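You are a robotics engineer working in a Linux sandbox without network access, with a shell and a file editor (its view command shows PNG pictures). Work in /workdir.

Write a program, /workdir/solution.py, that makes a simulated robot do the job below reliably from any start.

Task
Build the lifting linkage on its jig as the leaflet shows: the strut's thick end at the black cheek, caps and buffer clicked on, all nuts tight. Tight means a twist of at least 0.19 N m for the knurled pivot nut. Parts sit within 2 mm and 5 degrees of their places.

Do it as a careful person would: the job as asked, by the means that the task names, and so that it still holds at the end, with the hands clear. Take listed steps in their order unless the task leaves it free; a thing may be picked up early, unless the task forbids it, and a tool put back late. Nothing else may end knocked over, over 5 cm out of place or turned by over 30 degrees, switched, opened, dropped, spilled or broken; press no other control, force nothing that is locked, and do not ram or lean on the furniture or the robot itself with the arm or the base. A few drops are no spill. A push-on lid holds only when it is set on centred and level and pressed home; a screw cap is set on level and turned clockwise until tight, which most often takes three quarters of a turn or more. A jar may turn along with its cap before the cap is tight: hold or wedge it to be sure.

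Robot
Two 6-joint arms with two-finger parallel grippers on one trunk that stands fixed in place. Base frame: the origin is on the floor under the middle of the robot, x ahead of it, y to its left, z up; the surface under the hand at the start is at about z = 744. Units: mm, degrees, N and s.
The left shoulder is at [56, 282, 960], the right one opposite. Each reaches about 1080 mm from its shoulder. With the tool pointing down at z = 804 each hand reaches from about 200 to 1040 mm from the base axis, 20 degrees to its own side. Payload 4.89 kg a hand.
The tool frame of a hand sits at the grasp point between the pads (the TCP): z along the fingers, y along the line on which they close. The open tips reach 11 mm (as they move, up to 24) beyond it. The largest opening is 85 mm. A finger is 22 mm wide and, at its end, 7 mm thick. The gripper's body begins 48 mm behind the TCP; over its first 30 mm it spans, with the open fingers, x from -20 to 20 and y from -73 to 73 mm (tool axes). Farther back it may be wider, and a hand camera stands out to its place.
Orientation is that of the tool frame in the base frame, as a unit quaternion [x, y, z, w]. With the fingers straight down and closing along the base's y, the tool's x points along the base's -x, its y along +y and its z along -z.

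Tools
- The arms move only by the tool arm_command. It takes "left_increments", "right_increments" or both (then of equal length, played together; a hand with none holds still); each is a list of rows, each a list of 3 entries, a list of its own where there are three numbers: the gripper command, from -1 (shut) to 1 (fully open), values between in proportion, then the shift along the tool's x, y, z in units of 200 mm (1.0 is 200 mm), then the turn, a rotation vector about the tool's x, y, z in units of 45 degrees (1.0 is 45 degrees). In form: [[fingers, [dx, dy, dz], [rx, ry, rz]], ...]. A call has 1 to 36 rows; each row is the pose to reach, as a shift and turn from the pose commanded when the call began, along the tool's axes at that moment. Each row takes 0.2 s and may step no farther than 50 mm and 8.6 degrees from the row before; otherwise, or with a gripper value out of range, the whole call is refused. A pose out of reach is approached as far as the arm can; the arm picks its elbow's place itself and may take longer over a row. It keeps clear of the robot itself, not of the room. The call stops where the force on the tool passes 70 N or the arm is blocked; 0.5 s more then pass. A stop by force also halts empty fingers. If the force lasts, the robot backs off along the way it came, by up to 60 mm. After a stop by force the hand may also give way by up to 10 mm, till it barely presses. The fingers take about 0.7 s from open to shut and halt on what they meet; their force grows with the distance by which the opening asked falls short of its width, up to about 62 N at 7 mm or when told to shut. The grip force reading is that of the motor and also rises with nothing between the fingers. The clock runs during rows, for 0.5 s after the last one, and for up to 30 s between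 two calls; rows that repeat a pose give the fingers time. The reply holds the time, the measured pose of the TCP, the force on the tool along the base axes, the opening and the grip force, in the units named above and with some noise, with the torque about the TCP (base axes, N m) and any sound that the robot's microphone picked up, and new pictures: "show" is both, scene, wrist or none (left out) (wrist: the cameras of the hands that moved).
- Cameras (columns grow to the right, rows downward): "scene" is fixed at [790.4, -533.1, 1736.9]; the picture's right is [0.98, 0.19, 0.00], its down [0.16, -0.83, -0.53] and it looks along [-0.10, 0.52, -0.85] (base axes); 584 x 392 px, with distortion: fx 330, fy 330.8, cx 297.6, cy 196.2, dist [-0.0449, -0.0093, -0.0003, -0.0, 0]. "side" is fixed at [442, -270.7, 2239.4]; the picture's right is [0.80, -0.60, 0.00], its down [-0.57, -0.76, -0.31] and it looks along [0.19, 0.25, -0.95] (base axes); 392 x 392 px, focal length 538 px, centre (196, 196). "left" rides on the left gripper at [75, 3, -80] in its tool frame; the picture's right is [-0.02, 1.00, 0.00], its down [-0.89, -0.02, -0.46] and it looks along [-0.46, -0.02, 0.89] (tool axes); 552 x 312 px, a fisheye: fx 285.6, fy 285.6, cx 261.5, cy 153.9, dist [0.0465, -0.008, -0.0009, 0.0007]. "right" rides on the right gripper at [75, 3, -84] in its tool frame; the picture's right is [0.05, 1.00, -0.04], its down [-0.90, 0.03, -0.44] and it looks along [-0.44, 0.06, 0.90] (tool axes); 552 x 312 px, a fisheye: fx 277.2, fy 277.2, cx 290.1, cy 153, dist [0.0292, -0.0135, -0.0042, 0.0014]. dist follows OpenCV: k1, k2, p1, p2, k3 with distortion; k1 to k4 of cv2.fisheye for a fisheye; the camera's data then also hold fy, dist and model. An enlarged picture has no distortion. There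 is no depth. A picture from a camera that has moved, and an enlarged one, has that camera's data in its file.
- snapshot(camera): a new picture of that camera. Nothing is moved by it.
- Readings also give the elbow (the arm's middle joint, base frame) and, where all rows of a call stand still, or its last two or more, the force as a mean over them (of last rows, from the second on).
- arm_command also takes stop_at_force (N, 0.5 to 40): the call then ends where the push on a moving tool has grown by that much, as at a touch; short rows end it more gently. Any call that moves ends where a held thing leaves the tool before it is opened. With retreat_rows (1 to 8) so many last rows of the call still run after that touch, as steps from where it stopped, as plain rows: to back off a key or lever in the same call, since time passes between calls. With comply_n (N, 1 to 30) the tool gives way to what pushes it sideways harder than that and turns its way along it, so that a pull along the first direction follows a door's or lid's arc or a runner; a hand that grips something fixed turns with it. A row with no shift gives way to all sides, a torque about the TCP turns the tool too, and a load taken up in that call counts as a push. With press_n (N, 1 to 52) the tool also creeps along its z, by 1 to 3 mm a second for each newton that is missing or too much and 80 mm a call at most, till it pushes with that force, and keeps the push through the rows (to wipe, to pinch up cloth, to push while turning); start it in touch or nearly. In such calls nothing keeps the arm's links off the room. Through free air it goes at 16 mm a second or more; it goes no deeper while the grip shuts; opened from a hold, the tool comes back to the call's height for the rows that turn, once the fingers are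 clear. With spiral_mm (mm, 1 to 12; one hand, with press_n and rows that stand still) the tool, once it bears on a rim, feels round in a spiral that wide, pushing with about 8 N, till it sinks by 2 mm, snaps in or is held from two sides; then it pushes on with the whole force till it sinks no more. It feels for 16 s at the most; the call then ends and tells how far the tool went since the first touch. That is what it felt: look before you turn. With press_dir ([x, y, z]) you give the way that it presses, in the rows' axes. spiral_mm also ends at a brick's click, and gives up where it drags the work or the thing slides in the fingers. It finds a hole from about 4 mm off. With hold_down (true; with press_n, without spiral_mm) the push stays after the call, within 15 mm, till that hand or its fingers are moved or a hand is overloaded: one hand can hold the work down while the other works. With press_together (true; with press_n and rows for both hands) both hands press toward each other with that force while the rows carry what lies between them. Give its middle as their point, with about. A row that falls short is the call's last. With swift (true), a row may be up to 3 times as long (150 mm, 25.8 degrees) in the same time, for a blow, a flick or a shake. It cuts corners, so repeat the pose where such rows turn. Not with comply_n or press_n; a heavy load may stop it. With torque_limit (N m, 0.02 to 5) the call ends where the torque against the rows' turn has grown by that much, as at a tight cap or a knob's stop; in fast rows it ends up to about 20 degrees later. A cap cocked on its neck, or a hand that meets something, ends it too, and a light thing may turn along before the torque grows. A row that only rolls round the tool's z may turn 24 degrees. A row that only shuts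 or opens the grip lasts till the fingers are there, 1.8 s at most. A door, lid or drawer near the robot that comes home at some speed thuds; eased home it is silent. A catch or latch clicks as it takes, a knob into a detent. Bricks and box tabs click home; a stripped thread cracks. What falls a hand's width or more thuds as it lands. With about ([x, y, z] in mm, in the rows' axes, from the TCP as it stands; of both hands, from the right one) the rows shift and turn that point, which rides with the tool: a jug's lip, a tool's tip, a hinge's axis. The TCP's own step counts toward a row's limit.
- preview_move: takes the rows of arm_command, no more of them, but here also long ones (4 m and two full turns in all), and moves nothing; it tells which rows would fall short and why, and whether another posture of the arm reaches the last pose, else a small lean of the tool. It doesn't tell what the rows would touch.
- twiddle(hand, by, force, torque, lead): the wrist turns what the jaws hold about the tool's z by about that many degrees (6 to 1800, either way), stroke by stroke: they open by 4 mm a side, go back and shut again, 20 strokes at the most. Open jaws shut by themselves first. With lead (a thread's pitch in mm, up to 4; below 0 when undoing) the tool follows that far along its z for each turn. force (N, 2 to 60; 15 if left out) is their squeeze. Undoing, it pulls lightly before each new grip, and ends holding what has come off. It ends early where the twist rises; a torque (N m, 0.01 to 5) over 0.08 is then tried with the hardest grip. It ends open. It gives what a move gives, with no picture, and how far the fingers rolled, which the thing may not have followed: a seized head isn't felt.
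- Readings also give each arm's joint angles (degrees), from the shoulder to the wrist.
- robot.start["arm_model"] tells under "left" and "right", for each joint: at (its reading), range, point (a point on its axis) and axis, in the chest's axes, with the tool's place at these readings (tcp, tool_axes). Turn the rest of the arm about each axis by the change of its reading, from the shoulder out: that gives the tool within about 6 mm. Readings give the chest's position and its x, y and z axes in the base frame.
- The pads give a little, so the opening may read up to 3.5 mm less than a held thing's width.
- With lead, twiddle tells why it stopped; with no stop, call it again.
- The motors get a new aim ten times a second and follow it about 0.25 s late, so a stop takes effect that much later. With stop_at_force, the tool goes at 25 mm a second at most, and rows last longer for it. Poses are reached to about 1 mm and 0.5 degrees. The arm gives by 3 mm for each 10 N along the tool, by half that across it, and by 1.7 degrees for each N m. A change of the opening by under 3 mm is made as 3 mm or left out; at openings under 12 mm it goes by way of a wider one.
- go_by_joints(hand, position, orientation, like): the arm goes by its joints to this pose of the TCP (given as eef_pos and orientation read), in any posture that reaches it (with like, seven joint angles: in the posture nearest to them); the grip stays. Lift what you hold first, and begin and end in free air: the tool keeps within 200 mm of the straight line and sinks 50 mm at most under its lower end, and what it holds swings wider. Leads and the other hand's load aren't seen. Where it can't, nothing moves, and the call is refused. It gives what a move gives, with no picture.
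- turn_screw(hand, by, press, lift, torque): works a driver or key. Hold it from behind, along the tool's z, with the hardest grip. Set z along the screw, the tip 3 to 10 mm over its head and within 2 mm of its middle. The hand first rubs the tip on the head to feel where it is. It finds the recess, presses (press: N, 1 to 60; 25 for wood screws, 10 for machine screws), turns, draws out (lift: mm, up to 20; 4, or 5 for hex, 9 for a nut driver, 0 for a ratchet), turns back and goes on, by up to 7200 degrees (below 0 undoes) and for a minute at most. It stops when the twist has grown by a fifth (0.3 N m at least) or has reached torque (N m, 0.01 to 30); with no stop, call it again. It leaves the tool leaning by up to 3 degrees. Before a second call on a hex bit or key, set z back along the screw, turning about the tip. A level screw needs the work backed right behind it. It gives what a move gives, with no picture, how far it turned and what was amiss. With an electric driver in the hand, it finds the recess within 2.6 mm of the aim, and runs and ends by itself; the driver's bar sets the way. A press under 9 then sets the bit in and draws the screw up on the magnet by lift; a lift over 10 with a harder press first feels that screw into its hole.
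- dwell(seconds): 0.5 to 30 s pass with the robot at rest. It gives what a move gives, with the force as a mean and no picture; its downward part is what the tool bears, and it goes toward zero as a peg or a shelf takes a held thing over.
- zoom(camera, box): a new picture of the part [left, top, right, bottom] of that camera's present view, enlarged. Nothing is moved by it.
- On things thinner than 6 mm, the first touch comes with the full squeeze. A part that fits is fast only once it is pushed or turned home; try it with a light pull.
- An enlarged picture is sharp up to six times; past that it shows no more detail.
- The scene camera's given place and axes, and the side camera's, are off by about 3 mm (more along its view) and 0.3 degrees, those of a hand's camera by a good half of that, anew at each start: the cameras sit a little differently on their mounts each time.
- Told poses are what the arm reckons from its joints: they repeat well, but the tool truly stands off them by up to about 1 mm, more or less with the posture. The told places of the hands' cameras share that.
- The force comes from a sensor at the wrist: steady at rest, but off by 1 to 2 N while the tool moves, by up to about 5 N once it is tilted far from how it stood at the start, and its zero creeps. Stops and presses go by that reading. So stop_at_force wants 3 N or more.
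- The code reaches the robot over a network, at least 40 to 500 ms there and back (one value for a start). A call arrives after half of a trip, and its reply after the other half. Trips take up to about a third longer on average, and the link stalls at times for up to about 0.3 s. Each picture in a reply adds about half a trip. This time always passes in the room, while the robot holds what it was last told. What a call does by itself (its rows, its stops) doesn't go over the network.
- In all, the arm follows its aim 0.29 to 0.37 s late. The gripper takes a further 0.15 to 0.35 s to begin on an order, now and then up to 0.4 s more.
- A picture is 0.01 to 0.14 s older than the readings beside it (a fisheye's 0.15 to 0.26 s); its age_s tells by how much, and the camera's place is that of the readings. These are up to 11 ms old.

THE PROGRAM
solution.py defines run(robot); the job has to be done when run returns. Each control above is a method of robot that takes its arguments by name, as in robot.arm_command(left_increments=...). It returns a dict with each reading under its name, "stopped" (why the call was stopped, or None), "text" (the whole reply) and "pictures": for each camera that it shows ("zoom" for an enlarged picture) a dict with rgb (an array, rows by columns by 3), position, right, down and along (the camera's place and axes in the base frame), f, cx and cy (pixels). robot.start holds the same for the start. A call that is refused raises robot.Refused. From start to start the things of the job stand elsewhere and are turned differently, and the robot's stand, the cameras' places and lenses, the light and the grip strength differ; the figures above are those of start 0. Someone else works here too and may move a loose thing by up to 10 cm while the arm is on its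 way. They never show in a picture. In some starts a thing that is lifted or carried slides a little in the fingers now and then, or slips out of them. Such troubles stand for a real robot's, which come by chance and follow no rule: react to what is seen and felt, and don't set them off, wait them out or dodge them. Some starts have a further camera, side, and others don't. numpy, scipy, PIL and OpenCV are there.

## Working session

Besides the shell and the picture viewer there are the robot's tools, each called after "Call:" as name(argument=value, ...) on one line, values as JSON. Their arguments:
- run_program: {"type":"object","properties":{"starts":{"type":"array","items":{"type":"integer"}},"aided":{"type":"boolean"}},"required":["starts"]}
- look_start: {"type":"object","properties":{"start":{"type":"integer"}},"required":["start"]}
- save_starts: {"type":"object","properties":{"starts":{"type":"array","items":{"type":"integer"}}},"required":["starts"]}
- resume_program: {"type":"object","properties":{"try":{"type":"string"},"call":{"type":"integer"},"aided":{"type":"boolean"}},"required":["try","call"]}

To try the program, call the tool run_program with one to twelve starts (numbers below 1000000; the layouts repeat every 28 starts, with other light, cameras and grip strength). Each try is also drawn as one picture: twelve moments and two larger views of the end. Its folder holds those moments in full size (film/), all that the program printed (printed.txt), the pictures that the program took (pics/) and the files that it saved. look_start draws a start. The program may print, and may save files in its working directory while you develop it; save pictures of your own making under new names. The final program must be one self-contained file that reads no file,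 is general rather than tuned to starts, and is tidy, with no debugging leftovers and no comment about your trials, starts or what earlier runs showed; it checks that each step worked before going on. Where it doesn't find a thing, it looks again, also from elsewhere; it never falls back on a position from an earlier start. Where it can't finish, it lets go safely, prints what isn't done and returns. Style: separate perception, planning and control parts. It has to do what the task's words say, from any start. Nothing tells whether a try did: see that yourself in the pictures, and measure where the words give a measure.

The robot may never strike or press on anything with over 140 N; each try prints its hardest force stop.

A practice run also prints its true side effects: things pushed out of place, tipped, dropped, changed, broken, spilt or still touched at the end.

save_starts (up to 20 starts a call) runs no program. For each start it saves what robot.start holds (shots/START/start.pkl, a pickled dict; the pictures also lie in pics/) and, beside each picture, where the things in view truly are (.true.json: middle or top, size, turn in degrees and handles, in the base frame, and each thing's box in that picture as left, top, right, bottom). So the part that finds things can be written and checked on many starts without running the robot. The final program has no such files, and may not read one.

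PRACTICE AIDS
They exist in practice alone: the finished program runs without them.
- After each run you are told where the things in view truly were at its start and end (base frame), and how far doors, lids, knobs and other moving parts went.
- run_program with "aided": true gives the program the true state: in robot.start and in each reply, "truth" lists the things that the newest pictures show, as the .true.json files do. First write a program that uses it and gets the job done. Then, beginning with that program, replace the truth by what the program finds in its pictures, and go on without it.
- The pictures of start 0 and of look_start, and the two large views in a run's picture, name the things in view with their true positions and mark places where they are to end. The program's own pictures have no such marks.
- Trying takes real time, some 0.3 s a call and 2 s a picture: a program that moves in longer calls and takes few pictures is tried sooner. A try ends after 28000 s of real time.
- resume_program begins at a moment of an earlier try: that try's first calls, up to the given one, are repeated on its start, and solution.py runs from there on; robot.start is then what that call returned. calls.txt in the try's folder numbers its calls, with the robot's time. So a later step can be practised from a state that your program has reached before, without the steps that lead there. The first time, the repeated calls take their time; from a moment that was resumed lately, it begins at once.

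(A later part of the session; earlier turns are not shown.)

```bash
cd /workdir; cat dev/src/40_reach.py dev/src/45_planner.py dev/src/50_control.py
```

```text
# ======================================================================================
# Planning
# ======================================================================================

def tool_pose(place, yaw=0.0, pitch=0.0):
    """Fingers down and the camera toward the robot; then turned upright, and about the closing axis."""
    return shift(*place) @ turn(z=yaw) @ POINTING_DOWN @ turn(y=pitch)


def lean_and_yaw(tool):
    """A tool's orientation as its lean from pointing down (x, y) and its turn about the upright."""
    lean = swing(-UP, tool[:3, 2])
    return np.r_[lean[:2], heading(turn(*-lean) @ tool @ POINTING_DOWN)]


def path_through(poses, stride):
    """Tool poses along straight lines, so many mm apart, that never wind the wrist round its back."""
    corners = [np.r_[place_of(pose), lean_and_yaw(pose)] for pose in poses]
    path = []
    for start, end in zip(corners, corners[1:]):
        change = end - start
        count = max(norm(change[:3]) / stride, (norm(change[3:5]) + abs(change[5])) / 8, 1)
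        for x, y, z, *lean, yaw in np.linspace(start, end, int(np.ceil(count)) + 1)[1:]:
            path.append(moved(tool_pose((x, y, z), yaw), turned=(*lean, 0)))
    return path


class Reach:
    """What one arm can reach with its elbow up and its wrist unwound."""

    def __init__(self, start, side):
        model = start["arm_model"][side]
        chest = shift(*start["chest position"])
        chest[:3, :3] = np.transpose(start["chest axes"])
        self.base, shoulder, _, elbow, forearm_end, wrist, flange = carry(chest, model["point"])
        across = chest[:3, :3] @ model["axis"][1]
        down = chest[:3, :3] @ model["axis"][6]
        self.length = sum(norm(np.cross(link, across))
                          for link in (elbow - shoulder, forearm_end - elbow))
        self.offset = (wrist - self.base) @ across
        self.neck = norm(np.cross(flange - wrist, down))
        self.hand = abs((carry(chest, model["tcp"]) - wrist) @ down)

    def spare(self, tool):
        """How much farther the arm could stretch at this pose; below zero if it is not to be had."""
        centre = place_of(tool) - self.hand * tool[:3, 2] - self.base
        distance = norm(centre[:2])
        if distance < 300:
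            return -1.0
        bearing = np.arctan2(centre[1], centre[0]) - np.arcsin(self.offset / distance)
        forward = np.array([np.cos(bearing), np.sin(bearing), 0])
        neck = np.cross(tool[:3, 2], np.cross(UP, forward))
        yaw = lean_and_yaw(tool)[2]
        if abs(yaw) > 135 or abs(yaw - np.degrees(bearing)) > 155 or norm(neck) < 0.5:
            return -1.0
        wrist = centre - self.neck * neck / norm(neck)
        return self.length - np.hypot(wrist @ forward, wrist[2])
@dataclass
class Leg:
    """One carry: a hand takes a part by a grasp and brings it to its seat or to a stop on the way."""
    side: str
    grasp: Grasp
    taken_as: np.ndarray            # the symmetry under which the part is taken
    goal: np.ndarray                # the pose to which the part, taken so, is brought
    is_last: bool
    cost: float


class Planner:
    """Chooses hands, grasps, stops and ways that are within reach and clear of other things."""

    HOVER = 55.0
    STOP_COST = 12.0

    def __init__(self, scene, reaches):
        self.scene, self.reaches = scene, reaches

    def _hold_cost(self, side, tool, grasp, others, most_lean):
        lean = np.degrees(np.arccos(np.clip(-tool[2, 2], -1, 1)))
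        if lean > most_lean or tool[0, 0] > 0.7:
            return np.inf
        spare = self.reaches[side].spare(raised(tool, self.HOVER))
        if spare < 5:
            return np.inf
        points = carry(tool, grasp.points)
        gaps = others.distance(np.vstack([points, points + 5 * UP, points + 14 * UP]))
        if gaps.min() < 0.4 or self.scene.over_ground(points).min() < -1:
            return np.inf
        beside = gaps[len(points):]
        return (lean / 8 + (lean / 14) ** 2 + 1.5 * (1 + tool[0, 0]) ** 2 + 40 / spare + grasp.cost / 2
                + 12 * np.exp(-beside.min() / 1.5) + 0.05 * np.exp(-beside / 6).sum())

    def _costs(self, part, pose, most_lean=52.0):
        """For each hand, grasp and symmetry, the cost of holding the part at this pose."""
        kind = part.kind
        others = (self.scene.solids(without=part) + self.scene.felt).near(place_of(pose), 130)
        return np.array([[self._hold_cost(side, pose @ symmetry @ grasp.tool, grasp, others, most_lean)
                          for symmetry in kind.symmetries]
                         for side, grasp in product(self.reaches, kind.grasps)])

    def _stops(self, part, toward, number=5):
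        """Poses in which the part can be set down: some near it, some between it and a point."""
        scene, kind = self.scene, part.kind
        others, stops = scene.solids(without=part), []
        headings = [0] if kind.is_round else [heading(part.pose), heading(scene.jig), heading(scene.jig) + 90]
        places = carry(scene.jig, lattice(np.r_[-600:601:20], np.r_[-320:161:20], [0]))
        shared = np.array([min(toward[0], 700), 0, toward[2]])
        for aim, angle in product((shared, (place_of(part.pose) + toward) / 2), headings):
            chosen = []
            for x, y, _ in places[norm((places - aim) * (1, 1.5, 0), axis=1).argsort()]:
                if len(chosen) * len(headings) >= number:
                    break
                pose = shift(x, y, -kind.skin[:, 2].min()) @ turn(z=angle)
                floor = scene.floor_under(carry(pose, kind.footing))
                if floor is None or any(np.hypot(*(place_of(c)[:2] - (x, y))) < 50 for c in chosen):
                    continue
                points = carry(raised(pose, floor), kind.skin)
                points[:, 2] = points[:, 2].clip(floor + 9)
                if others.distance(points).min() > 8 and scene.over_ground(points).min() > 0:
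                    chosen.append(raised(pose, floor))
            stops += chosen
        rolls = range(0, 180, 10) if kind is STRUT else [0]
        return [stop @ turn(x=roll) for stop, roll in product(stops, rolls)]

    def next_leg(self, part, goal):
        """The first carry of the cheapest way to the goal; without a goal, to the bare bench."""
        kind = part.kind
        here = self._costs(part, part.pose)
        ends, there = [], []
        if goal is not None:
            ends, there = [goal], [self._costs(part, goal, 25.0 if kind is NUT else 52.0)]
        if not there or (here.min(1) + there[0].min(1)).min() > here.min() + there[0].min() + self.STOP_COST:
            stops = self._stops(part, place_of(part.pose if goal is None else goal))
            if goal is None:
                stops = [stop for stop in stops
                         if self.scene.floor_under(carry(stop, kind.footing)) == self.scene.bench]
            ends += stops
            there += [self._costs(part, stop) for stop in stops]
        if not ends:
            return None
        holding = np.min(there, axis=2)
        onward = np.zeros(len(ends))
        if goal is not None:
            onward[1:] = np.inf
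            for _ in range(3):
                to_go = (holding + onward[:, None]).min(0)
                onward[1:] = (holding[1:] + to_go).min(1) + self.STOP_COST
        totals = here.min(1) + holding + onward[:, None]
        end, hold = np.unravel_index(totals.argmin(), totals.shape)
        if np.isinf(totals[end, hold]):
            return None
        side, grasp = list(product(self.reaches, kind.grasps))[hold]
        return Leg(side, grasp, kind.symmetries[here[hold].argmin()],
                   ends[end] @ kind.symmetries[there[end][hold].argmin()],
                   goal is not None and end == 0, totals[end, hold])

    def push(self, part, point, opening):
        """The hand and the tool pose with which to bear down on this point of a part."""
        others = self.scene.solids(without=part).near(point, 130)
        options = product(self.reaches, grasps(point, opening, point[2], range(0, 360, 15), (0, 8, 16), 0))
        cost, side, grasp = min(((self._hold_cost(side, raised(grasp.tool, 1), grasp, others, 90), side, grasp)
                                 for side, grasp in options), key=lambda option: option[0])
        return (side, grasp.tool) if np.isfinite(cost) else None

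    def stroke(self, side, part, pose, grasp):
        """The angles between which a hand can turn a nut that it holds at this pose."""
        others = self.scene.solids(without=part).near(place_of(pose), 130)

        def farthest(way):
            for angle in range(5, 240, 5):
                tool = pose @ turn(z=way * angle) @ grasp.tool
                if tool[0, 0] > 0.35 or np.isinf(self._hold_cost(side, tool, grasp, others, 90)):
                    return way * (angle - 5)

        return farthest(1), farthest(-1)

    def way_out(self, part, tool, grasp):
        """The level shift after which the held part can rise without catching on another thing."""
        others = self.scene.solids(without=part).near(place_of(part.pose), part.kind.radius + 60)
        points = np.vstack([part.points, carry(tool, finger_points(grasp.width))]) + 1.5 * UP
        allowed = others.distance(points).clip(None, 2.5) - 0.7

        def overlap(slide):
            steps = [slide / 2] + [slide + height * UP for height in range(0, 41, 4)]
            return max((allowed - others.distance(points + step)).max() for step in steps)

        slides = [np.zeros(3)] + [carry(turn(z=angle), (length, 0, 0))
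                                  for length in (6, 12, 20, 30, 45) for angle in range(0, 360, 20)]
        if overlap(slides[0]) <= 0:
            return slides[0]
        return min(slides, key=lambda slide: max(overlap(slide), 0) + norm(slide) / 40)

    def route(self, side, start, end, load):
        """Corners of a clear way for a tool that carries these points of its own frame."""
        points = np.vstack([finger_points(50)[::3], load[::3]])
        hang = max(pose[2, 3] - carry(pose, points)[:, 2].min() for pose in (start, end))
        level = self.scene.jig[2, 3] + 70 + hang
        above = [raised(pose, max(0.0, level - pose[2, 3])) for pose in (start, end)]

        def fault(corners):
            path = path_through(corners, 30)
            return (sum(self.scene.over_ground(carry(pose, points)).min() < 10 for pose in path)
                    + sum(self.reaches[side].spare(pose) < 0 for pose in path))

        options = [above]
        for back in (40, 80, 140, 200) if fault(above) else ():
            options.append([above[0], *(moved(pose, (-back, 0, 0)) for pose in above), above[1]])
        return [*min(options, key=fault), end]
# ======================================================================================
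# Control
# ======================================================================================

class Trouble(Exception):
    """A step did not go as planned."""


class Hand:
    """One arm with its gripper and its camera."""

    def __init__(self, robot, side):
        self.robot, self.side = robot, side
        self.sign = 1 if side == "left" else -1
        self.reach = Reach(robot.start, side)
        self.reply = robot.snapshot(camera=side) | robot.start
        self.camera = HandCamera(self.reply["pictures"][side], self.pose)
        self.asked_opening = FULL_OPENING
        self.heard_snap = False

    def _reading(self, name):
        return self.reply[f"{self.side}_{name}"]

    @property
    def pose(self):
        pose = shift(*self._reading("eef_pos"))
        pose[:3, :3] = Rotation.from_quat(self._reading("orientation")).as_matrix()
        return pose

    @property
    def opening(self):
        return float(self._reading("opening"))

    @property
    def twist(self):
        """The torque on the tool about the upright."""
        return float(self._reading("wrist_torque")[2])

    def play(self, poses, **options):
        """Plays these poses as rows; returns why the call stopped, if it did."""
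        fingers = float(np.clip(2 * self.asked_opening / FULL_OPENING - 1, -1, 1))
        steps = [inv(self.pose) @ pose for pose in poses]
        rows = [[fingers, (place_of(s) / 200).tolist(), (turn_of(s) / 45).tolist()] for s in steps]
        self.reply = self.robot.arm_command(**{f"{self.side}_increments": rows}, **options)
        self.heard_snap |= "snap" in self.reply["text"].partition("heard:")[2].partition("\n")[0]
        return self.reply["stopped"]

    def move(self, *goals, stride=42.0, rest=0, **options):
        """Goes through the goals by straight lines, so many mm a row, and rests for some rows."""
        path = path_through((self.pose, *goals), stride)
        path += path[-1:] * rest
        for rows in np.array_split(path, -(-len(path) // 36)):
            stopped = self.play(rows, **options)
            if stopped:
                return stopped
            if not options and norm(place_of(self.pose) - place_of(rows[-1])) > 6:
                return "fell short"
        return None

    def go(self, *goals, stride=42.0):
        """A move through free air."""
        stopped = self.move(*goals, stride=stride, rest=2)
        if stopped == "fell short" and norm(place_of(self.pose) - place_of(goals[-1])) < 30:
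            stopped = self.move(goals[-1], rest=2)
        if stopped:
            raise Trouble(f"the {self.side} arm was stopped ({stopped})")

    def settle(self, goal):
        """Goes to a pose nearby, as exactly as the arm can."""
        for _ in range(3):
            self.go(goal, stride=15)
            if norm((place_of(self.pose) - place_of(goal))[:2]) < 0.35:
                break

    def feel(self, goal, force):
        """Goes slowly toward the goal; tells whether it met something."""
        return bool(self.move(goal, stride=4, stop_at_force=force))

    def press(self, force, rows=4, **options):
        """Bears straight down with this force."""
        self.play([self.pose] * rows, press_n=force, press_dir=(-self.pose[2, :3]).tolist(), **options)

    def push_home(self, force, height):
        """Presses till the tool is down at this height or sinks no more, and eases off again."""
        for _ in range(4):
            before = self.pose[2, 3]
            self.press(force, 6 + int(min(max(before - height, 0), 20) / 2))
            if self.pose[2, 3] < height + 0.5 or self.pose[2, 3] > before - 0.3:
                break
        self.press(2)

    def set_fingers(self, opening):
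        self.asked_opening = opening
        self.play([self.pose] * 2)

    def look(self, points):
        """An enlarged picture of these points of the base frame."""
        area = self.camera.box_around(carry(inv(self.pose), points))
        picture = self.robot.zoom(camera=self.side, box=area)["pictures"]["zoom"]
        return View(picture, self.camera, self.opening)

    def look_ahead(self):
        """A picture of all that lies before the camera."""
        rays = [(-62, 0, 100), (62, 0, 100), (0, -70, 100), (0, 70, 100)]
        return self.look(carry(self.pose @ self.camera.mount, rays))

    def look_over(self, points):
        """Pictures of those of the points that are in view; a long thing is taken in halves."""
        local = carry(inv(self.pose @ self.camera.mount), points)
        points = points[(abs(local[:, :2]) < local[:, 2:] * (0.7, 0.62)).all(1)]
        if len(points) < 4:
            return []
        along = carry(inv(self.pose), points)[:, 0]
        if np.ptp(along) < 190:
            return [self.look(points)]
        return [self.look(points[abs(along - end) < 110]) for end in (along.min(), along.max())]
```

```bash
cd /workdir; cat dev/src/55_fitter.py dev/src/60_job.py; cat dev/dbg.py dev/drv.py dev/build.py
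```

```text
SNUG, TIGHT = 0.15, 0.28            # N m


class Fitter:
    """One hand at work: it looks at parts, takes them, carries them and puts them in place."""

    def __init__(self, hand, scene, planner, jig):
        self.hand, self.scene, self.planner = hand, scene, planner
        self.jig = jig                  # where this arm's own readings put the jig
        self.part = self.grasp = None
        self.hold = None                # the pose of the held part in the tool frame

    def travel(self, tool):
        load = np.empty((0, 3)) if self.part is None else carry(self.hold, self.part.kind.skin)
        self.hand.go(*self.planner.route(self.hand.side, self.hand.pose, tool, load),
                     stride=42 if self.part is None else 30)

    def viewpoint(self, tool):
        """A pose above this one from which both ends of a long part are in view."""
        tool = raised(tool, 135) @ shift(90)
        while self.hand.reach.spare(tool) < 10 and tool[0, 3] > 450:
            tool = moved(tool, (-10, 0, 0))
        return tool

    def locate(self, part, views, reach):
        """Corrects a part's pose from these views."""
        kind = part.kind
        matcher = Matcher(views, kind.edges, part.pose, self.scene.solids().near(place_of(part.pose), 200))
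        freedom = ((3, 3, 0.7, 0, 0, 0) if kind.is_round else (3, 3, 2, 10, 1, 2) if kind is STRUT
                   else (3, 3, 1.5, 0.5, 0.5, 2))
        rolls = np.arange(-90, 90, 10) if kind is STRUT and len(views) <= 2 else [0]
        fit = matcher.search(level_shifts(reach), freedom, turn(z=heading(part.pose))[:3, :3],
                             lattice(rolls, [0], [0]))
        if fit.support < 0.35:
            raise Trouble(f"the {kind.name} is not where it was seen")
        part.pose = fit.pose

    def pick(self, part, leg):
        hand, kind, grasp = self.hand, part.kind, leg.grasp
        part.pose = part.pose @ leg.taken_as
        hand.asked_opening = FULL_OPENING
        views = []
        if kind.radius > 100:
            self.travel(self.viewpoint(raised(part.pose @ grasp.tool, 35)))
            views += hand.look_over(part.points)
            planned = part.pose
            self.locate(part, views, 6)
            if norm(turn_of(inv(planned) @ part.pose)) > 5:
                return False
        hand.asked_opening = grasp.opening
        self.travel(raised(part.pose @ grasp.tool, Planner.HOVER))
        views += hand.look_over(part.points)
        self.locate(part, views, 6)
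        hand.go(raised(part.pose @ grasp.tool, 22), stride=15)
        views += hand.look_over(part.points)
        self.locate(part, views, 2)
        if hand.feel(part.pose @ grasp.tool, 6):
            self.scene.felt += finger_solids(grasp.opening).near((0, 0, 20), grasp.opening / 2).at(hand.pose)
            raise Trouble("the fingers met something")
        slide = self.planner.way_out(part, hand.pose, grasp)
        hand.set_fingers(0)
        self.part, self.grasp, self.hold = part, grasp, inv(hand.pose) @ part.pose
        self.check_hold()
        if slide.any():
            hand.feel(moved(hand.pose, slide + 1.5 * UP), 15)
        hand.go(raised(hand.pose, 25), stride=10)
        self.check_hold()
        return True

    def check_hold(self):
        """Makes sure that the part is between the fingers, and finds how it sits there."""
        hand, kind = self.hand, self.part.kind
        if not self.is_holding:
            raise Trouble(f"the {kind.name} is not in the fingers")
        views = hand.look_over(carry(hand.pose @ self.hold, kind.skin))
        tool = views[0].tool
        pose, axes, spin = tool @ self.hold, tool[:3, :3], 0 if kind.is_round else 1
        fit = (Matcher(views, kind.edges, pose, kind.solids.at(pose))
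               .refine(pose, (0.5, 1, 0.3, 0.5, 1, spin), axes=axes))
        self.hold = inv(tool) @ fit.pose

    @property
    def is_holding(self):
        return self.part is not None and -4.5 < self.hand.opening - self.grasp.width < 2

    def holding_at(self, pose):
        """The tool pose that puts the held part at this pose."""
        return pose @ inv(self.hold)

    def gap(self, goal):
        """How far the held part is above this pose."""
        return (self.hand.pose @ self.hold)[2, 3] - goal[2, 3]

    def look_at_seat(self, seat):
        span = np.linspace(-1, 1, 9) * (seat.kind.radius + 40)
        return self.hand.look_over(carry(self.jig @ seat.pose, lattice(span, span, [0])))

    def _screens(self):
        """All that may hide a piece of the jig, where this arm finds it."""
        solids = self.scene.solids(without=self.part).near(place_of(self.jig), 220)
        solids = solids.at(self.jig @ inv(self.scene.jig))
        return solids if self.part is None else solids + self.part.kind.solids.at(self.hand.pose @ self.hold)

    def locate_jig(self, views, without=None):
        matcher = Matcher(views, self.scene.assembly_edges(without), self.jig, self._screens())
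        fit = matcher.search(level_shifts(3), (1.5, 1.5, 0, 0, 0, 0.15))
        if fit.support < 0.3:
            raise Trouble("the jig does not look as it should")
        self.jig = fit.pose

    def insert(self, leg, seat):
        """Brings the held part on to its pins or into its pocket, and lets go of it.

        Returns whether it was felt or heard to go all the way.
        """
        hand = self.hand
        on_jig = inv(self.scene.jig) @ leg.goal
        unturned = THREAD_LENGTH if seat.kind is NUT else 0.0
        self.travel(self.holding_at(raised(self.jig @ on_jig, seat.entry + 30)))
        for attempt in range(3):
            self.check_hold()
            self.locate_jig(self.look_at_seat(seat))
            goal = self.jig @ on_jig
            hand.settle(self.holding_at(raised(goal, seat.entry + 3)))
            hand.heard_snap = False
            hand.feel(raised(hand.pose, unturned - self.gap(goal) - 1.5), 8)
            if attempt and self.gap(goal) > seat.entry - 2.5:
                hand.press(12, spiral_mm=4)
            if seat.force == FIRM or self.gap(goal) > unturned + 1:
                hand.push_home(seat.force, hand.pose[2, 3] - self.gap(goal) + unturned)
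            if self.gap(goal) < seat.entry - 2.5:
                break
            hand.go(raised(hand.pose, 30), stride=10)
        else:
            raise Trouble(f"the {seat.kind.name} does not go in")
        felt_home = hand.heard_snap if seat.kind in (CAP, BUFFER) else self.gap(goal) < 2
        if seat.kind is NUT:
            self.screw(goal)
        self.part.pose, self.part.seat = self.scene.jig @ seat.pose, seat
        self.let_go()
        return felt_home or seat.kind is NUT

    def screw(self, goal):
        """Runs the held nut down its thread stroke by stroke, and tightens it."""
        hand, grasp, gap = self.hand, self.grasp, self.gap(goal)
        nut = hand.pose @ self.hold
        home = shift(*place_of(nut)[:2], goal[2, 3]) @ turn(z=heading(nut))
        first, last = self.planner.stroke(hand.side, self.part, home, grasp)
        brisk = 22.0 if grasp.tool[2, 2] < -0.999 else 8.0

        def sweep(start, end, pace, **options):
            angles = np.linspace(start, end, int(abs(end - start) / pace) + 2)[:36]
            rows = [self.holding_at(raised(home, max(gap - 0.5, 0)) @ turn(z=angle)) for angle in angles]
            return bool(hand.play(rows, swift=pace > 8, **options))

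        angle, snug = 0.0, False
        while gap > -3:
            hand.asked_opening = 0 if snug else grasp.width - 2
            stopped = (sweep(angle, last, 2.5, torque_limit=TIGHT) if snug
                       else sweep(angle, last, brisk, torque_limit=SNUG))
            turned = (angle - heading(inv(home) @ hand.pose @ self.hold) + 20) % 360 - 20
            gap -= THREAD_PITCH * max(turned, 20) / 360
            log('   stroke', angle, round(turned), round(gap,1))
            if snug and stopped:
                return
            hand.asked_opening = grasp.opening
            sweep(angle - turned, first, brisk)
            angle, snug = first, stopped
        raise Trouble("the nut does not get tight")

    def looks_seated(self, part):
        hand, kind, seat = self.hand, part.kind, part.seat
        if kind.radius > 100:
            self.travel(self.viewpoint(hand.pose))
        goal = self.jig @ seat.pose
        views = hand.look_over(carry(goal, kind.skin))
        self.locate_jig(views if kind.radius > 100 else self.look_at_seat(seat), without=part)
        goal = self.jig @ seat.pose
        tilt = 0.3 if kind.is_round else 3
        fit = Matcher(views, kind.edges, goal, self._screens()).search(
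            lattice([0], [0], np.arange(-1, seat.entry + 3)), (0.1, 0.1, 5, tilt, tilt, 0))
        return fit.support > 0.5 and abs(carry(fit.pose, kind.footing) - carry(goal, kind.footing)).max() < 1.4

    def push(self, tool, opening, seat):
        """Bears down with the fingertips; returns how far above this tool pose they come to rest."""
        hand, tool = self.hand, self.jig @ inv(self.scene.jig) @ tool
        hand.asked_opening = opening
        self.travel(raised(tool, seat.entry + 12))
        hand.feel(raised(tool, -1), 6)
        hand.push_home(seat.force, tool[2, 3])
        gap = hand.pose[2, 3] - tool[2, 3]
        hand.go(raised(hand.pose, 45), stride=15)
        return gap

    def set_down(self, goal):
        self.travel(self.holding_at(raised(goal, 20)))
        self.check_hold()
        self.hand.feel(self.holding_at(raised(goal, -1.5)), 5)
        self.part.pose = goal
        self.let_go()

    def let_go(self):
        self.hand.set_fingers(self.grasp.opening)
        self.part = None
        self.hand.go(raised(self.hand.pose, 35), stride=15)
# ======================================================================================
# The job
# ======================================================================================

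class Job:
    def __init__(self, robot):
        self.hands = {side: Hand(robot, side) for side in ("left", "right")}
        self.todo = leaflet()
        self.scene = self.planner = self.fitters = None

    def call_on(self, side):
        """Takes the other hand out of the way of this one."""
        for hand in self.hands.values():
            rest = tool_pose((420, hand.sign * 560, 1090))
            if hand.side != side and norm(place_of(hand.pose) - place_of(rest)) > 20:
                hand.move(moved(hand.pose, (-60, 0, 50)), rest)
        return self.hands.get(side)

    def overview(self):
        views = []
        for side in self.hands:
            hand = self.call_on(side)
            hand.asked_opening = FULL_OPENING
            for x, pitch, ys in ((540, 18, (550, 330, 110)), (710, 8, (110, 330, 550))):
                for y in ys:
                    tool = tool_pose((0, 0, 0), pitch=pitch)
                    hand.move(moved(tool, (x, hand.sign * y, 1190) - place_of(tool @ hand.camera.mount)), rest=2)
                    views.append(hand.look_ahead())
        return views

    def calibrate(self, side, jig):
        """Looks at the jig from several sides and touches it; returns where this hand finds it."""
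        hand, views = self.call_on(side), []
        pocket, middle = shift(-hand.sign * POCKET_X), shift(-hand.sign * 50, -20)
        for spot, yaw, most_pitch in ((pocket, 0, 15), (pocket, -70, 0), (pocket, 0, -20),
                                      (pocket, 70, 0), (middle, 0, 0)):
            tools = [tool_pose((0, 0, 0), yaw, pitch) for pitch in range(most_pitch, -30, -3)]
            tools = [moved(tool, place_of(jig @ spot) - carry(tool @ hand.camera.mount, (0, 0, 260)))
                     for tool in tools]
            for tool in [tool for tool in tools if hand.reach.spare(tool) > 15][:1]:
                hand.move(tool, rest=2)
                views.append(hand.look(carry(jig @ spot, lattice((-80, 0, 80), (-80, 0, 80), [0]))))
        jig = calibrate(hand.camera, views, jig)
        balance_white(hand.camera, views, jig)
        touch = tool_pose(carry(jig, (-hand.sign * 75, 0, tip_reach(0))))
        hand.asked_opening = 0
        hand.go(raised(touch, 35))
        hand.feel(raised(touch, -5), 4)
        hand.press(3)
        height = hand.pose[2, 3] - tip_reach(0)
        hand.go(raised(touch, 80))
        return calibrate(hand.camera, views, jig, height)

    def prepare(self):
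        views = self.overview()
        jig = Survey(views).find_jig((742, 758))
        jigs = {side: self.calibrate(side, jig) for side in reversed(self.hands)}
        left, right = jigs.values()
        self.scene = Scene(moved(left, (place_of(right) - place_of(left)) / 2), Survey(views))
        self.planner = Planner(self.scene, {side: hand.reach for side, hand in self.hands.items()})
        self.fitters = {side: Fitter(hand, self.scene, self.planner, jigs[side])
                        for side, hand in self.hands.items()}

    def look_for(self, kind, side, place):
        """Searches around the place where a part was last known to be."""
        hand, views = self.call_on(side), []
        hand.asked_opening = FULL_OPENING
        for aside in ((-90, -70, 0), (-90, 70, 0), (20, 0, 0)):
            tool = tool_pose(np.add((*place[:2], self.scene.bench + 300), aside), pitch=12)
            while hand.reach.spare(tool) < 10 and tool[0, 3] > 450:
                tool = moved(tool, (-10, 5 * hand.sign, 0)) @ turn(y=-1)
            self.fitters[side].travel(tool)
            views.append(hand.look_ahead())
        self.scene.take_in(Survey(views, place[:2] - 280, (560, 560)), [kind], self.scene.floors)

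    def carry(self, kind, seat=None, parts=None):
        """Carries a part one leg toward its seat, or aside; returns it once it is in the seat."""
        scene = self.scene
        if not scene.loose(kind):
            scene.take_in(Survey(self.overview()), [kind], scene.floors)
        goal = None if seat is None else scene.jig @ seat.pose
        options = [(leg, part) for part in parts or scene.loose(kind)
                   if (leg := self.planner.next_leg(part, goal))]
        if not options:
            scene.felt = Solids()
            raise Trouble(f"no {kind.name} is found within reach")
        leg, part = min(options, key=lambda option: option[0].cost)
        self.call_on(leg.side)
        fitter = self.fitters[leg.side]
        try:
            if not fitter.pick(part, leg):
                return False
            if not leg.is_last:
                fitter.set_down(leg.goal)
            elif not (fitter.insert(leg, seat) and fitter.looks_seated(part)):
                self.push_down(part)
        except Trouble:
            self.recover(part, fitter)
            raise
        return leg.is_last

    def push_down(self, part):
        """Pushes on each end of a part with the fingertips, and so feels whether it is right down."""
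        for _ in range(3):
            gaps = []
            for *point, opening in part.kind.pushes:
                if push := self.planner.push(part, carry(part.pose, point), opening):
                    side, tool = push
                    self.call_on(side)
                    gaps.append(self.fitters[side].push(tool, opening, part.seat))
            log('   pushed', np.array(gaps))
            if gaps and min(gaps) < -2:
                raise Trouble("it is not in its seat")
            if gaps and max(gaps) < 1.5:
                return
        raise Trouble("it does not go right down")

    def recover(self, part, fitter):
        """Frees the hand after a mishap, and finds the part anew."""
        hand = fitter.hand
        if fitter.is_holding:
            hand.move(raised(hand.pose, 40), stride=10)
            fitter.set_down(part.pose)
        elif fitter.part is not None:
            part.pose = hand.pose @ fitter.hold
            fitter.let_go()
        self.scene.parts.remove(part)
        self.look_for(part.kind, hand.side, place_of(part.pose))

    def build(self, seat):
        trouble = None
        for _ in range(9):
            try:
                if blockers := self.scene.in_the_way_of(seat):
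                    self.carry(blockers[0].kind, parts=blockers[:1])
                elif self.carry(seat.kind, seat):
                    return
            except Trouble as error:
                trouble = error
        raise trouble or Trouble("there is no way to its seat")

    def run(self):
        self.prepare()
        self.assemble()

    def assemble(self):
        while self.todo:
            self.build(self.todo[0])
            self.todo.pop(0)
        self.call_on(None)


def run(robot):
    Job(robot).run()
import pickle, time, sys, traceback
np.set_printoptions(suppress=True, precision=2, linewidth=200)
cv2.setNumThreads(1)
LOG=open('log.txt','a'); PICS=[]; NCALL=[0]; SPENT={}
def log(*a): print(*a,file=LOG,flush=True)
class Spy:
    def __init__(s,r): s._r=r; s.start=r.start; s.Refused=r.Refused
    def __getattr__(s,n):
        f=getattr(s._r,n)
        def g(**k):
            t0=time.time(); r=f(**k); NCALL[0]+=1; dt=time.time()-t0; SPENT[n]=SPENT.get(n,0)+dt
            if n in ('zoom','snapshot'): return r
            h=k.get('hand') or ('left' if 'left_increments' in k else 'right')
            extra=[l for l in r['text'].split('\n') if not l.startswith(('left','right','chest','time'))]
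            log('  #%d'%NCALL[0],n[:3],h[0],'rows',len(k.get(h+'_increments',[])),{a:(np.round(np.array(b,float),2).tolist()) for a,b in k.items() if 'incr' not in a and a!='hand'} or '','t',r.get('time'),'r%.0f'%dt,'p',r.get(h+'_eef_pos'),'F',r.get(h+'_contact_force'),'M',r.get(h+'_wrist_torque'),'o',r.get(h+'_opening'),r.get(h+'_gripper_force'),' | '.join(extra)[:330])
            return r
        return g
_vi=View.__init__
def _init(s,picture,camera,opening):
    _vi(s,picture,camera,opening); s.n=NCALL[0]
    PICS.append(dict(n=s.n,picture={k:v for k,v in picture.items() if k!='rgb'},told=camera.told_mount,mount=camera.mount,opening=opening,cam=id(camera)))
View.__init__=_init
def savepics(): pickle.dump(PICS,open('pics.pkl','wb')); pickle.dump(FITS,open('fits.pkl','wb'))
FITS=[]; DEPTH=[0]
def _wrapfit(name):
    f=getattr(Matcher,name)
    def g(s,*a,**k):
        DEPTH[0]+=1; r=f(s,*a,**k); DEPTH[0]-=1
        fr=sys._getframe(1)
        while fr.f_code.co_name.startswith('<'): fr=fr.f_back
        who=fr.f_code.co_name
        if DEPTH[0]==0 and who not in ('find','find_jig','calibrate'):
            A=k.get('axes',np.eye(3))
            FITS.append(dict(who=who,views=[v.n for v,_,_ in s.shown],edges=[np.float32(e) for _,e,_ in s.shown],guess=s.guess,pose=r.pose))
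            log('   F%d'%(len(FITS)-1),who,'sup %.2f n %d'%(r.support,r.seen),(place_of(r.pose)-place_of(s.guess))@A,turn_of(r.pose@inv(s.guess))@A)
        return r
    setattr(Matcher,name,g)
_wrapfit('refine'); _wrapfit('search')
_ti=Trouble.__init__
def _tinit(s,*a,**k): _ti(s,*a,**k); log('TROUBLE',type(s).__name__,a[:1])
Trouble.__init__=_tinit
class _P(pickle.Pickler):
    def persistent_id(s,o):
        if isinstance(o,Spy): return ('robot',)
        if isinstance(o,Kind): return ('kind',o.name)
        if isinstance(o,type) and globals().get(o.__name__) is o and o.__module__==Job.__module__: return ('cls',o.__name__)
class _U(pickle.Unpickler):
    def persistent_load(s,i): return s.robot if i[0]=='robot' else globals()[i[1]] if i[0]=='cls' else [k for k in KINDS if k.name==i[1]][0]
_jb=Job.build
def _build(s,seat):
    log('SEAT',18-len(s.todo),seat,'call',NCALL[0],'cpu %.0f'%time.process_time(),{k:round(v) for k,v in SPENT.items()},'t=',max(h.reply['time'] for h in s.hands.values()))
    try:
        with open('state%02d.pkl'%(18-len(s.todo)),'wb') as f:
            import gzip
            with gzip.GzipFile(fileobj=f,mode='wb',compresslevel=1) as z: _P(z).dump(s)
    except Exception as e: log('nosave',e)
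    return _jb(s,seat)
Job.build=_build
_fp=Fitter.pick
def _pick(s,part,leg):
    a=part.pose@leg.taken_as@leg.grasp.tool
    log(' LEG',leg.side,part.kind.name,'last' if leg.is_last else 'stop','cost %.1f w %.0f'%(leg.cost,leg.grasp.width),place_of(part.pose).round(),lean_and_yaw(a).round(),'->',place_of(leg.goal).round(1),lean_and_yaw(leg.goal@leg.grasp.tool).round())
    return _fp(s,part,leg)
Fitter.pick=_pick
_fg=Fitter.gap
def _gap(s,g): r=_fg(s,g); log('   gap %.2f'%r); return r
Fitter.gap=_gap
def restore(robot,path,call):
    import gzip
    u=_U(gzip.open(path)); u.robot=robot; job=u.load()
    for h in job.hands.values(): h.reply=robot.start
    NCALL[0]=call
    return job
go=run
def run(robot):
    t=time.time()
    try: go(Spy(robot))
    except Exception: log(traceback.format_exc())
    finally: savepics(); log('END real %.0f cpu %.0f'%(time.time()-t,time.process_time()))
def go(robot):
    job=restore(robot,'/workdir/runs/010_start2/state10.pkl',261)
    job.todo=leaflet()[10:]
    for h in job.hands.values(): h.heard_snap=False
    def stop(*a): raise RuntimeError
    Job.recover=stop
    while len(job.todo)>2:
        if len(job.todo)==3:
            NUT.grasps[:]=[g for g in NUT.grasps if g.tool[2,2]>-0.98]
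        job.build(job.todo[0]); job.todo.pop(0)
import sys, glob
src='\n\n'.join(open(f).read().strip('\n')+'\n' for f in sorted(glob.glob('/workdir/dev/src/*.py')))
open('/workdir/dev/sol.py','w').write(src)
for d in sys.argv[1:]: src+='\n\n'+open(f'/workdir/dev/{d}.py').read()
open('/workdir/solution.py','w').write(src)
```

```bash
cd /workdir; cat tools/lg.py; ls runs; python3 tools/lg.py 014_start2 14 3 230 | head -90
```

```text
import sys,re
run=sys.argv[1]; seats=[int(a) for a in sys.argv[2].split(',')] if len(sys.argv)>2 and sys.argv[2]!='all' else None
lvl=int(sys.argv[3]) if len(sys.argv)>3 else 1
cur=-1
for l in open('/workdir/runs/%s/log.txt'%run):
    l=l.rstrip()
    if l.startswith('SEAT'): cur=int(l.split()[1])
    if seats is not None and cur not in seats: continue
    if l.startswith('  #'):
        if lvl==0 and not re.search('thud|crack|left the|slid|overload|70 N|blocked',l): continue
        if lvl==1 and '{' not in l and not re.search(r' o [-\d.]+ [-\d.]+ \S',l): continue
        l=re.sub(r", 'press_dir': \[[^]]*\]",'',l); l=re.sub(r" t [\d.]+",'',l).replace("'",'').replace(', ',',').replace('arm ','').replace('rows ','')
        l=re.sub(r'stopped in row (\d+) \(\w+ hand\): the force on the tool changed by as much as was asked; the commanded pose now lies on the rows line,as far along as the tool got',r'TOUCH\1',l)
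        if lvl<3: l=re.sub(r' M \[[^]]*\]','',l)
    elif l.startswith('   F') and lvl==0: continue
    print(re.sub(r'\[ ','[',re.sub(r' +',' ',l))[:int(sys.argv[4]) if len(sys.argv)>4 else 330])
003_start0
004_start0
006_start2
007_start11
007_start28
007_start5
007_start8
008_start0
008_start1
008_start2
008_start3
008_start4
008_start5
008_start6
008_start7
008_start8
008_start9
009_start2
010_start2
011_start2
012_start2
013_start2
014_start2
SEAT 14 knurled pivot nut on the rear column pin call 390 cpu 6 {'arm_command': 266, 'zoom': 40} t= 755.3
 LEG left knurled pivot nut last cost 2.2 w 28 [669. 461. 744.] [0. 0. 0.] -> [768.6 155. 795.1] [-0. 0. -2.]
 #391 l 18 r3 p [668.9,461.3,826.4] F [0.9,0.6,-0.2] M [-0.09,0.12,0.0] o 35.1 0.0
 F32 locate sup 0.64 n 77 [-0.18 -0.38 -0.02] [0. 0. 0.]
 #393 l 5 r1 p [668.5,460.4,791.8] F [0.0,-0.2,0.2] M [0.02,-0.02,0.01] o 35.1 0.1
 F33 locate sup 0.65 n 154 [-0.09 0.09 -0.03] [0. 0. -0.]
 #395 l 6 {stop_at_force: 6.0} r1 p [669.8,461.3,770.3] F [0.1,-0.2,0.3] M [0.0,0.0,0.0] o 35.1 0.1
 #396 l 2 r1 p [669.7,461.1,770.5] F [-0.6,-0.3,0.6] M [-0.01,-0.07,0.0] o 28.1 54.4
 F34 check_hold sup 0.68 n 77 [0.16 -0.61 0.08] [-0.06 -0.06 -0. ]
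 #398 l 5 r2 p [669.1,461.2,795.4] F [0.3,0.3,-1.0] M [-0.05,0.04,-0.03] o 28.1 54.2
 F35 check_hold sup 0.69 n 74 [0.05 -0.07 0.04] [-0.02 0.07 -0. ]
 #400 l 16 r3 p [769.4,155.8,867.5] F [-0.1,0.8,-0.5] M [-0.13,-0.01,-0.01] o 28.1 55.5
 F36 check_hold sup 0.67 n 74 [-0.01 0.02 0.01] [-0.05 0.05 0. ]
 F37 locate_jig sup 0.70 n 226 [1.07 -0.17 -0. ] [-0. 0. -0.]
 #403 l 4 r2 p [770.6,155.7,839.8] F [0.9,0.2,0.4] M [-0.04,0.12,0.0] o 28.1 55.0
 gap 17.46
 #404 l 3 {stop_at_force: 8.0} r4 p [770.2,155.8,830.9] F [-1.0,-0.1,2.3] M [-0.06,0.0,0.01] o 28.1 54.3
 gap 8.56
 gap 8.56
 gap 8.56
 gap 8.56
 #405 l 6 {swift: 1.0,torque_limit: 0.15} r8 p [770.2,155.8,830.9] F [0.9,-0.5,1.4] M [-0.02,0.09,0.0] o 28.1 21.2 stopped in row 3 (left hand): the torque grew by the amount asked; the commanded pose is now the measured one
 stroke 0.0 4 8.5
 #406 l 7 {swift: 1.0} r6 p [768.4,155.7,829.8] F [0.0,0.4,0.4] M [-0.07,-0.01,0.0] o 34.7 0.1
 #407 l 36 {swift: 0.0,torque_limit: 0.28} r39 p [769.3,155.7,830.6] F [1.3,0.1,-0.2] M [-0.07,0.26,0.01] o 28.1 54.5
 stroke 110 87 8.1
 #408 l 5 {swift: 1.0} r5 p [768.5,156.0,830.4] F [0.5,0.2,-0.2] M [-0.04,0.07,-0.01] o 34.7 0.0
 #409 l 11 {swift: 1.0,torque_limit: 0.15} r14 p [769.5,154.4,828.4] F [-0.9,2.9,0.0] M [-0.1,0.04,0.02] o 28.1 16.3
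 stroke 110 215 7.2
 #410 l 11 {swift: 1.0} r6 p [767.7,155.4,830.1] F [0.3,0.1,0.4] M [-0.01,0.04,-0.01] o 34.3 0.1
 #411 l 11 {swift: 1.0,torque_limit: 0.15} r15 p [769.3,153.8,829.0] F [-0.5,2.2,-0.8] M [-0.04,0.1,0.02] o 27.3 15.9
 stroke 110 215 6.3
 #412 l 11 {swift: 1.0} r6 p [768.8,155.7,828.3] F [0.7,-0.1,-0.2] M [-0.01,0.08,-0.01] o 34.7 0.0
 #413 l 11 {swift: 1.0,torque_limit: 0.15} r14 p [769.6,154.0,827.4] F [-0.4,4.1,0.1] M [-0.16,0.09,0.03] o 28.1 16.1
 stroke 110 215 5.4
 #414 l 11 {swift: 1.0} r6 p [768.5,154.5,828.4] F [0.9,0.4,0.2] M [-0.07,0.11,-0.02] o 34.7 0.0
 #415 l 11 {swift: 1.0,torque_limit: 0.15} r13 p [769.1,154.2,826.6] F [-0.9,-0.2,-0.3] M [-0.03,-0.01,0.0] o 27.7 16.2
 stroke 110 215 4.5
 #416 l 11 {swift: 1.0} r5 p [768.3,155.2,826.8] F [0.6,-0.5,-0.2] M [0.06,0.07,0.0] o 34.7 0.1
 #417 l 11 {swift: 1.0,torque_limit: 0.15} r14 p [769.7,154.5,825.7] F [-0.3,0.2,0.3] M [-0.01,0.01,0.02] o 28.1 16.2
 stroke 110 215 3.6
 #418 l 11 {swift: 1.0} r5 p [767.9,155.6,826.2] F [0.8,0.4,-0.4] M [-0.06,0.1,0.0] o 34.3 0.1
 #419 l 11 {swift: 1.0,torque_limit: 0.15} r13 p [769.7,154.3,825.0] F [0.4,0.4,0.2] M [-0.11,-0.02,-0.01] o 27.7 15.9 stopped in row 11 (left hand): the torque grew by the amount asked; the commanded pose is now the measured one
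 stroke 110 193 2.8
 #420 l 10 {swift: 1.0} r5 p [767.8,156.2,825.0] F [-0.1,0.4,0.1] M [-0.06,-0.02,-0.01] o 34.7 0.1
 #421 l 36 {swift: 0.0,torque_limit: 0.28} r31 p [770.3,155.6,824.7] F [1.1,-0.4,0.7] M [0.0,0.05,0.02] o 28.1 54.6
 stroke 110 87 2.5
 #422 l 5 {swift: 1.0} r4 p [767.9,155.6,823.6] F [0.4,0.1,0.1] M [-0.03,0.06,0.0] o 34.7 0.0
 #423 l 11 {swift: 1.0,torque_limit: 0.15} r5 p [769.4,156.4,824.7] F [-0.7,0.1,-0.4] M [-0.09,-0.07,-0.01] o 27.7 16.1 stopped in row 5 (left hand): the torque grew by the amount asked; the commanded pose is now the measured one
 stroke 110 43 2.3
 #424 l 3 {swift: 1.0} r4 p [767.8,155.3,824.5] F [0.1,0.5,-0.1] M [-0.08,0.02,0.0] o 34.7 0.1
 #425 l 36 {swift: 0.0,torque_limit: 0.28} r37 p [769.9,155.9,824.2] F [0.3,-1.9,0.2] M [-0.01,0.08,0.01] o 27.7 54.6
 stroke 110 86 1.9
 #426 l 5 {swift: 1.0} r6 p [768.1,156.0,823.2] F [0.4,0.1,-0.5] M [-0.02,0.05,-0.01] o 34.3 0.0
 #427 l 11 {swift: 1.0,torque_limit: 0.15} r26 p [769.5,154.2,822.8] F [0.0,-0.1,0.0] M [-0.06,-0.01,0.0] o 27.7 15.9
 stroke 110 215 1.0
 #428 l 11 {swift: 1.0} r6 p [768.6,155.8,825.1] F [-0.1,-0.1,0.0] M [0.0,-0.03,-0.01] o 34.7 0.1
 #429 l 11 {swift: 1.0,torque_limit: 0.15} r13 p [768.8,153.9,823.6] F [1.8,-0.1,2.7] M [0.01,0.1,0.01] o 28.1 16.5
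 stroke 110 215 0.1
 #430 l 11 {swift: 1.0} r6 p [768.6,155.4,821.4] F [1.2,-0.1,-0.7] M [-0.01,0.15,0.0] o 34.7 0.1
 #431 l 11 {swift: 1.0,torque_limit: 0.15} r6 p [769.3,155.9,822.1] F [0.4,-0.2,0.0] M [0.01,0.05,-0.02] o 28.1 16.3 stopped in row 6 (left hand): the torque grew by the amount asked; the commanded pose is now the measured one
 stroke 110 58 -0.1
 #432 l 4 {swift: 1.0} r4 p [768.4,155.4,821.3] F [0.9,0.1,-0.4] M [-0.04,0.12,0.0] o 35.1 0.2
 #433 l 36 {swift: 0.0,torque_limit: 0.28} r45 p [769.6,155.8,822.0] F [-0.1,-0.2,-0.1] M [-0.27,0.01,0.0] o 27.7 54.4
 stroke 110 87 -0.5
 #434 l 5 {swift: 1.0} r5 p [767.9,156.5,824.0] F [0.3,0.3,-0.3] M [-0.06,0.02,-0.01] o 34.3 0.1
 #435 l 11 {swift: 1.0,torque_limit: 0.15} r18 p [769.2,152.9,822.4] F [-2.4,-0.6,0.4] M [-0.05,0.07,0.27] o 28.1 16.6
 stroke 110 214 -1.4
 #436 l 11 {swift: 1.0} r6 p [768.0,155.7,822.5] F [1.2,-0.6,0.1] M [0.08,0.16,0.0] o 34.7 0.1
 #437 l 11 {swift: 1.0,torque_limit: 0.15} r20 p [769.4,154.0,822.2] F [-2.9,-0.2,0.9] M [-0.06,0.18,0.27] o 28.1 16.3
 stroke 110 215 -2.2
 #438 l 11 {swift: 1.0} r5 p [768.8,155.7,822.4] F [0.1,-0.3,0.2] M [0.03,0.0,0.0] o 34.7 0.0
 #439 l 11 {swift: 1.0,torque_limit: 0.15} r22 p [769.2,153.6,822.2] F [-3.4,0.0,2.0] M [0.04,0.09,0.25] o 28.1 16.5
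 stroke 110 214 -3.1
 #440 l 11 {swift: 1.0} r7 p [768.8,156.1,821.3] F [0.4,0.8,-0.3] M [-0.13,0.04,-0.01] o 34.7 0.1
TROUBLE Trouble ('the nut does not get tight',)
Traceback (most recent call last):
 File "solution.py", line 1542, in carry
 elif not (fitter.insert(leg, seat) and fitter.looks_seated(part)):
 ~~~~~~~~~~~~~^^^^^^^^^^^
 File "solution.py", line 1378, in insert
 self.screw(goal)
 ~~~~~~~~~~^^^^^^
 File "solution.py", line 1409, in screw
 raise Trouble("the nut does not get tight")
<run_path>.Trouble: the nut does not get tight

During handling of the above exception, another exception occurred:

Traceback (most recent call last):
```

```bash
cd /workdir; grep -n "twi" runs/010_start2/log.txt | cut -c1-520 | head -12; grep SEAT runs/010_start2/log.txt | cut -c1-170
```

```text
404:  #379 twi l rows 0 {'by': 1800, 'force': 20, 'torque': 0.28, 'lead': 1.5} t 830.9 p [768.5, 154.3, 839.1] F [0.2, -0.1, 0.1] M [0.0, 0.03, -0.01] o 41.3 0.0 fingers rolled: 1060.0 | strokes: 7
406:  #380 twi l rows 0 {'by': 1800, 'force': 20, 'torque': 0.28, 'lead': 1.5} t 896.0 p [768.7, 154.6, 842.7] F [0.5, 0.2, -0.6] M [-0.04, 0.06, 0.0] o 41.3 0.2 fingers rolled: 900.0 | strokes: 6
408:  #381 twi l rows 0 {'by': 1800, 'force': 20, 'torque': 0.28, 'lead': 1.5} t 940.2 p [768.4, 154.5, 846.4] F [0.3, -0.1, -0.2] M [0.01, 0.04, 0.0] o 0.0 44.2 fingers rolled: 360.0 | strokes: 3 | stopped: the grip shut on nothing
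410:  #382 twi l rows 0 {'by': 1800, 'force': 20, 'torque': 0.28, 'lead': 1.5} t 942.8 p [768.4, 154.5, 846.4] F [0.4, 0.0, -0.4] M [-0.02, 0.04, -0.01] o 0.0 44.0 fingers rolled: 0.0 | strokes: 0 | stopped: the jaws are shut, and hold nothing
412:  #383 twi l rows 0 {'by': 1800, 'force': 20, 'torque': 0.28, 'lead': 1.5} t 945.3 p [768.4, 154.5, 846.4] F [0.5, -0.1, -0.3] M [-0.01, 0.05, 0.0] o 0.0 43.7 fingers rolled: 0.0 | strokes: 0 | stopped: the jaws are shut, and hold nothing
414:  #384 twi l rows 0 {'by': 1800, 'force': 20, 'torque': 0.28, 'lead': 1.5} t 947.9 p [768.4, 154.5, 846.4] F [0.5, -0.2, -0.3] M [0.01, 0.06, -0.01] o 0.0 43.8 fingers rolled: 0.0 | strokes: 0 | stopped: the jaws are shut, and hold nothing
438:  #404 twi l rows 0 {'by': 1800, 'force': 20, 'torque': 0.28, 'lead': 1.5} t 1048.0 p [683.7, 158.3, 838.0] F [0.7, 0.6, -0.2] M [-0.1, 0.1, -0.02] o 41.3 0.0 fingers rolled: 1060.0 | strokes: 7
440:  #405 twi l rows 0 {'by': 1800, 'force': 20, 'torque': 0.28, 'lead': 1.5} t 1113.4 p [682.5, 158.8, 839.1] F [0.3, -0.2, -0.2] M [0.01, 0.02, -0.02] o 41.3 0.0 fingers rolled: 900.0 | strokes: 6
442:  #406 twi l rows 0 {'by': 1800, 'force': 20, 'torque': 0.28, 'lead': 1.5} t 1179.8 p [682.7, 158.8, 840.0] F [0.5, -0.2, 0.4] M [0.02, 0.05, -0.01] o 41.3 0.0 fingers rolled: 900.0 | strokes: 6
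444:  #407 twi l rows 0 {'by': 1800, 'force': 20, 'torque': 0.28, 'lead': 1.5} t 1245.5 p [681.4, 158.8, 842.1] F [0.2, -0.3, 0.0] M [0.03, 0.01, -0.02] o 41.3 0.2 fingers rolled: 900.0 | strokes: 6
446:  #408 twi l rows 0 {'by': 1800, 'force': 20, 'torque': 0.28, 'lead': 1.5} t 1301.2 p [682.1, 158.6, 845.1] F [0.6, -0.8, 0.5] M [0.08, 0.08, 0.0] o 0.0 32.9 fingers rolled: 540.0 | strokes: 4 | stopped: the grip shut on nothing
448:  #409 twi l rows 0 {'by': 1800, 'force': 20, 'torque': 0.28, 'lead': 1.5} t 1303.8 p [682.1, 158.6, 845.2] F [0.9, -0.7, 0.3] M [0.06, 0.11, 0.0] o 0.0 33.2 fingers rolled: 0.0 | strokes: 0 | stopped: the jaws are shut, and hold nothing
SEAT 0 pinned column cheek in its pocket call 57 cpu 17
SEAT 1 pinned head cheek in its pocket call 74 cpu 18
SEAT 2 gas strut on the studs call 94 cpu 18
SEAT 3 eye cap on the column stud call 121 cpu 19
SEAT 4 eye cap on the head stud call 143 cpu 20
SEAT 5 buffer on its peg call 164 cpu 21
SEAT 6 flanged bush on the rear column pin call 185 cpu 22
SEAT 7 flanged bush on the front column pin call 203 cpu 24
SEAT 8 flanged bush on the rear head pin call 223 cpu 25
SEAT 9 flanged bush on the front head pin call 242 cpu 26
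SEAT 10 linkage bar on the rear bushes call 261 cpu 27
SEAT 11 linkage bar on the front bushes call 291 cpu 28
SEAT 12 outer column cheek on its pins call 320 cpu 29
SEAT 13 outer head cheek on its pins call 342 cpu 30
SEAT 14 knurled pivot nut on the rear column pin call 364 cpu 30
SEAT 15 knurled pivot nut on the front column pin call 387 cpu 35
SEAT 16 knurled pivot nut on the rear head pin call 412 cpu 36
SEAT 17 knurled pivot nut on the front head pin call 436 cpu 37
```

```bash
cd /workdir; for d in runs/008_start* runs/010_start2 runs/014_start2; do echo $d $(ls -l --time-style=+%T $d/pics | awk 'NR>1{print $6}' | sort | sed -n '1p;$p' | tr '\n' ' ') $(grep END $d/log.txt); done; grep -h " F[0-9]* " runs/010_start2/log.txt runs/014_start2/log.txt | wc -l; python3 tools/lg.py 010_start2 all 1 150 | grep -E "^SEAT| F[0-9]+ " | awk '/^SEAT/{printf "\n%s %s %s: ",$2,$3,$4; next}{printf "%s%s ",substr($2,1,1) substr($2,8,1),substr($4,2)}'
```

```text
runs/008_start0 00:00:00 00:00:00
runs/008_start1 00:00:00 00:00:00
runs/008_start2 00:00:00 00:00:00
runs/008_start3 00:00:00 00:00:00
runs/008_start4 00:00:00 00:00:00
runs/008_start5 00:00:00 00:00:00
runs/008_start6 00:00:00 00:00:00
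runs/008_start7 00:00:00 00:00:00
runs/008_start8 00:00:00 00:00:00
runs/008_start9 00:00:00 00:00:00
runs/010_start2 00:00:00 00:00:00 END real 2981 cpu 38
runs/014_start2 00:00:00 00:00:00 END real 784 cpu 7
582

0 pinned column: l.75 l.69 co.76 co.75 co.74 lj.98 lj.72 
1 pinned head: l.75 l.70 co.71 co.74 co.72 lj.94 lj.75 
2 gas strut: l.72 l.69 l.66 co.70 co.71 co.69 lj.72 lj.66 
3 eye cap: l.83 l.79 co.77 co.87 co.84 lj.61 lj.60 
4 eye cap: l.82 l.82 co.79 co.79 co.76 lj.63 lj.66 
5 buffer on: l.91 l.76 co.82 co.88 co.90 lj.66 lj.65 
6 flanged bush: l.83 l.92 co.74 co.85 co.87 lj.74 lj.69 
7 flanged bush: l.92 l.91 co.84 co.84 co.86 lj.68 lj.64 
8 flanged bush: l.87 l.84 co.46 co.81 co.81 lj.68 lj.60 
9 flanged bush: l.90 l.93 co.72 co.85 co.83 lj.65 lj.53 
10 linkage bar: l.78 l.74 l.75 co.55 co.75 co.91 lj.72 lj.47 
11 linkage bar: l.79 l.77 l.75 co.55 co.74 co.81 lj.64 lj.46 
12 outer column: l.78 l.76 co.73 co.81 co.81 lj.66 lj.45 
13 outer head: l.96 l.97 co.90 co.93 co.92 lj.61 lj.40 
14 knurled pivot: l.64 l.66 co.70 co.70 co.67 lj.36 lj.37 
15 knurled pivot: l.64 l.64 co.71 co.71 co.70 lj.41 lj.42 
16 knurled pivot: l.65 l.67 co.69 co.70 co.71 lj.31 lj.32 
17 knurled pivot: l.64 l.64 co.69 co.71 co.64 lj.42 lj.31 
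```

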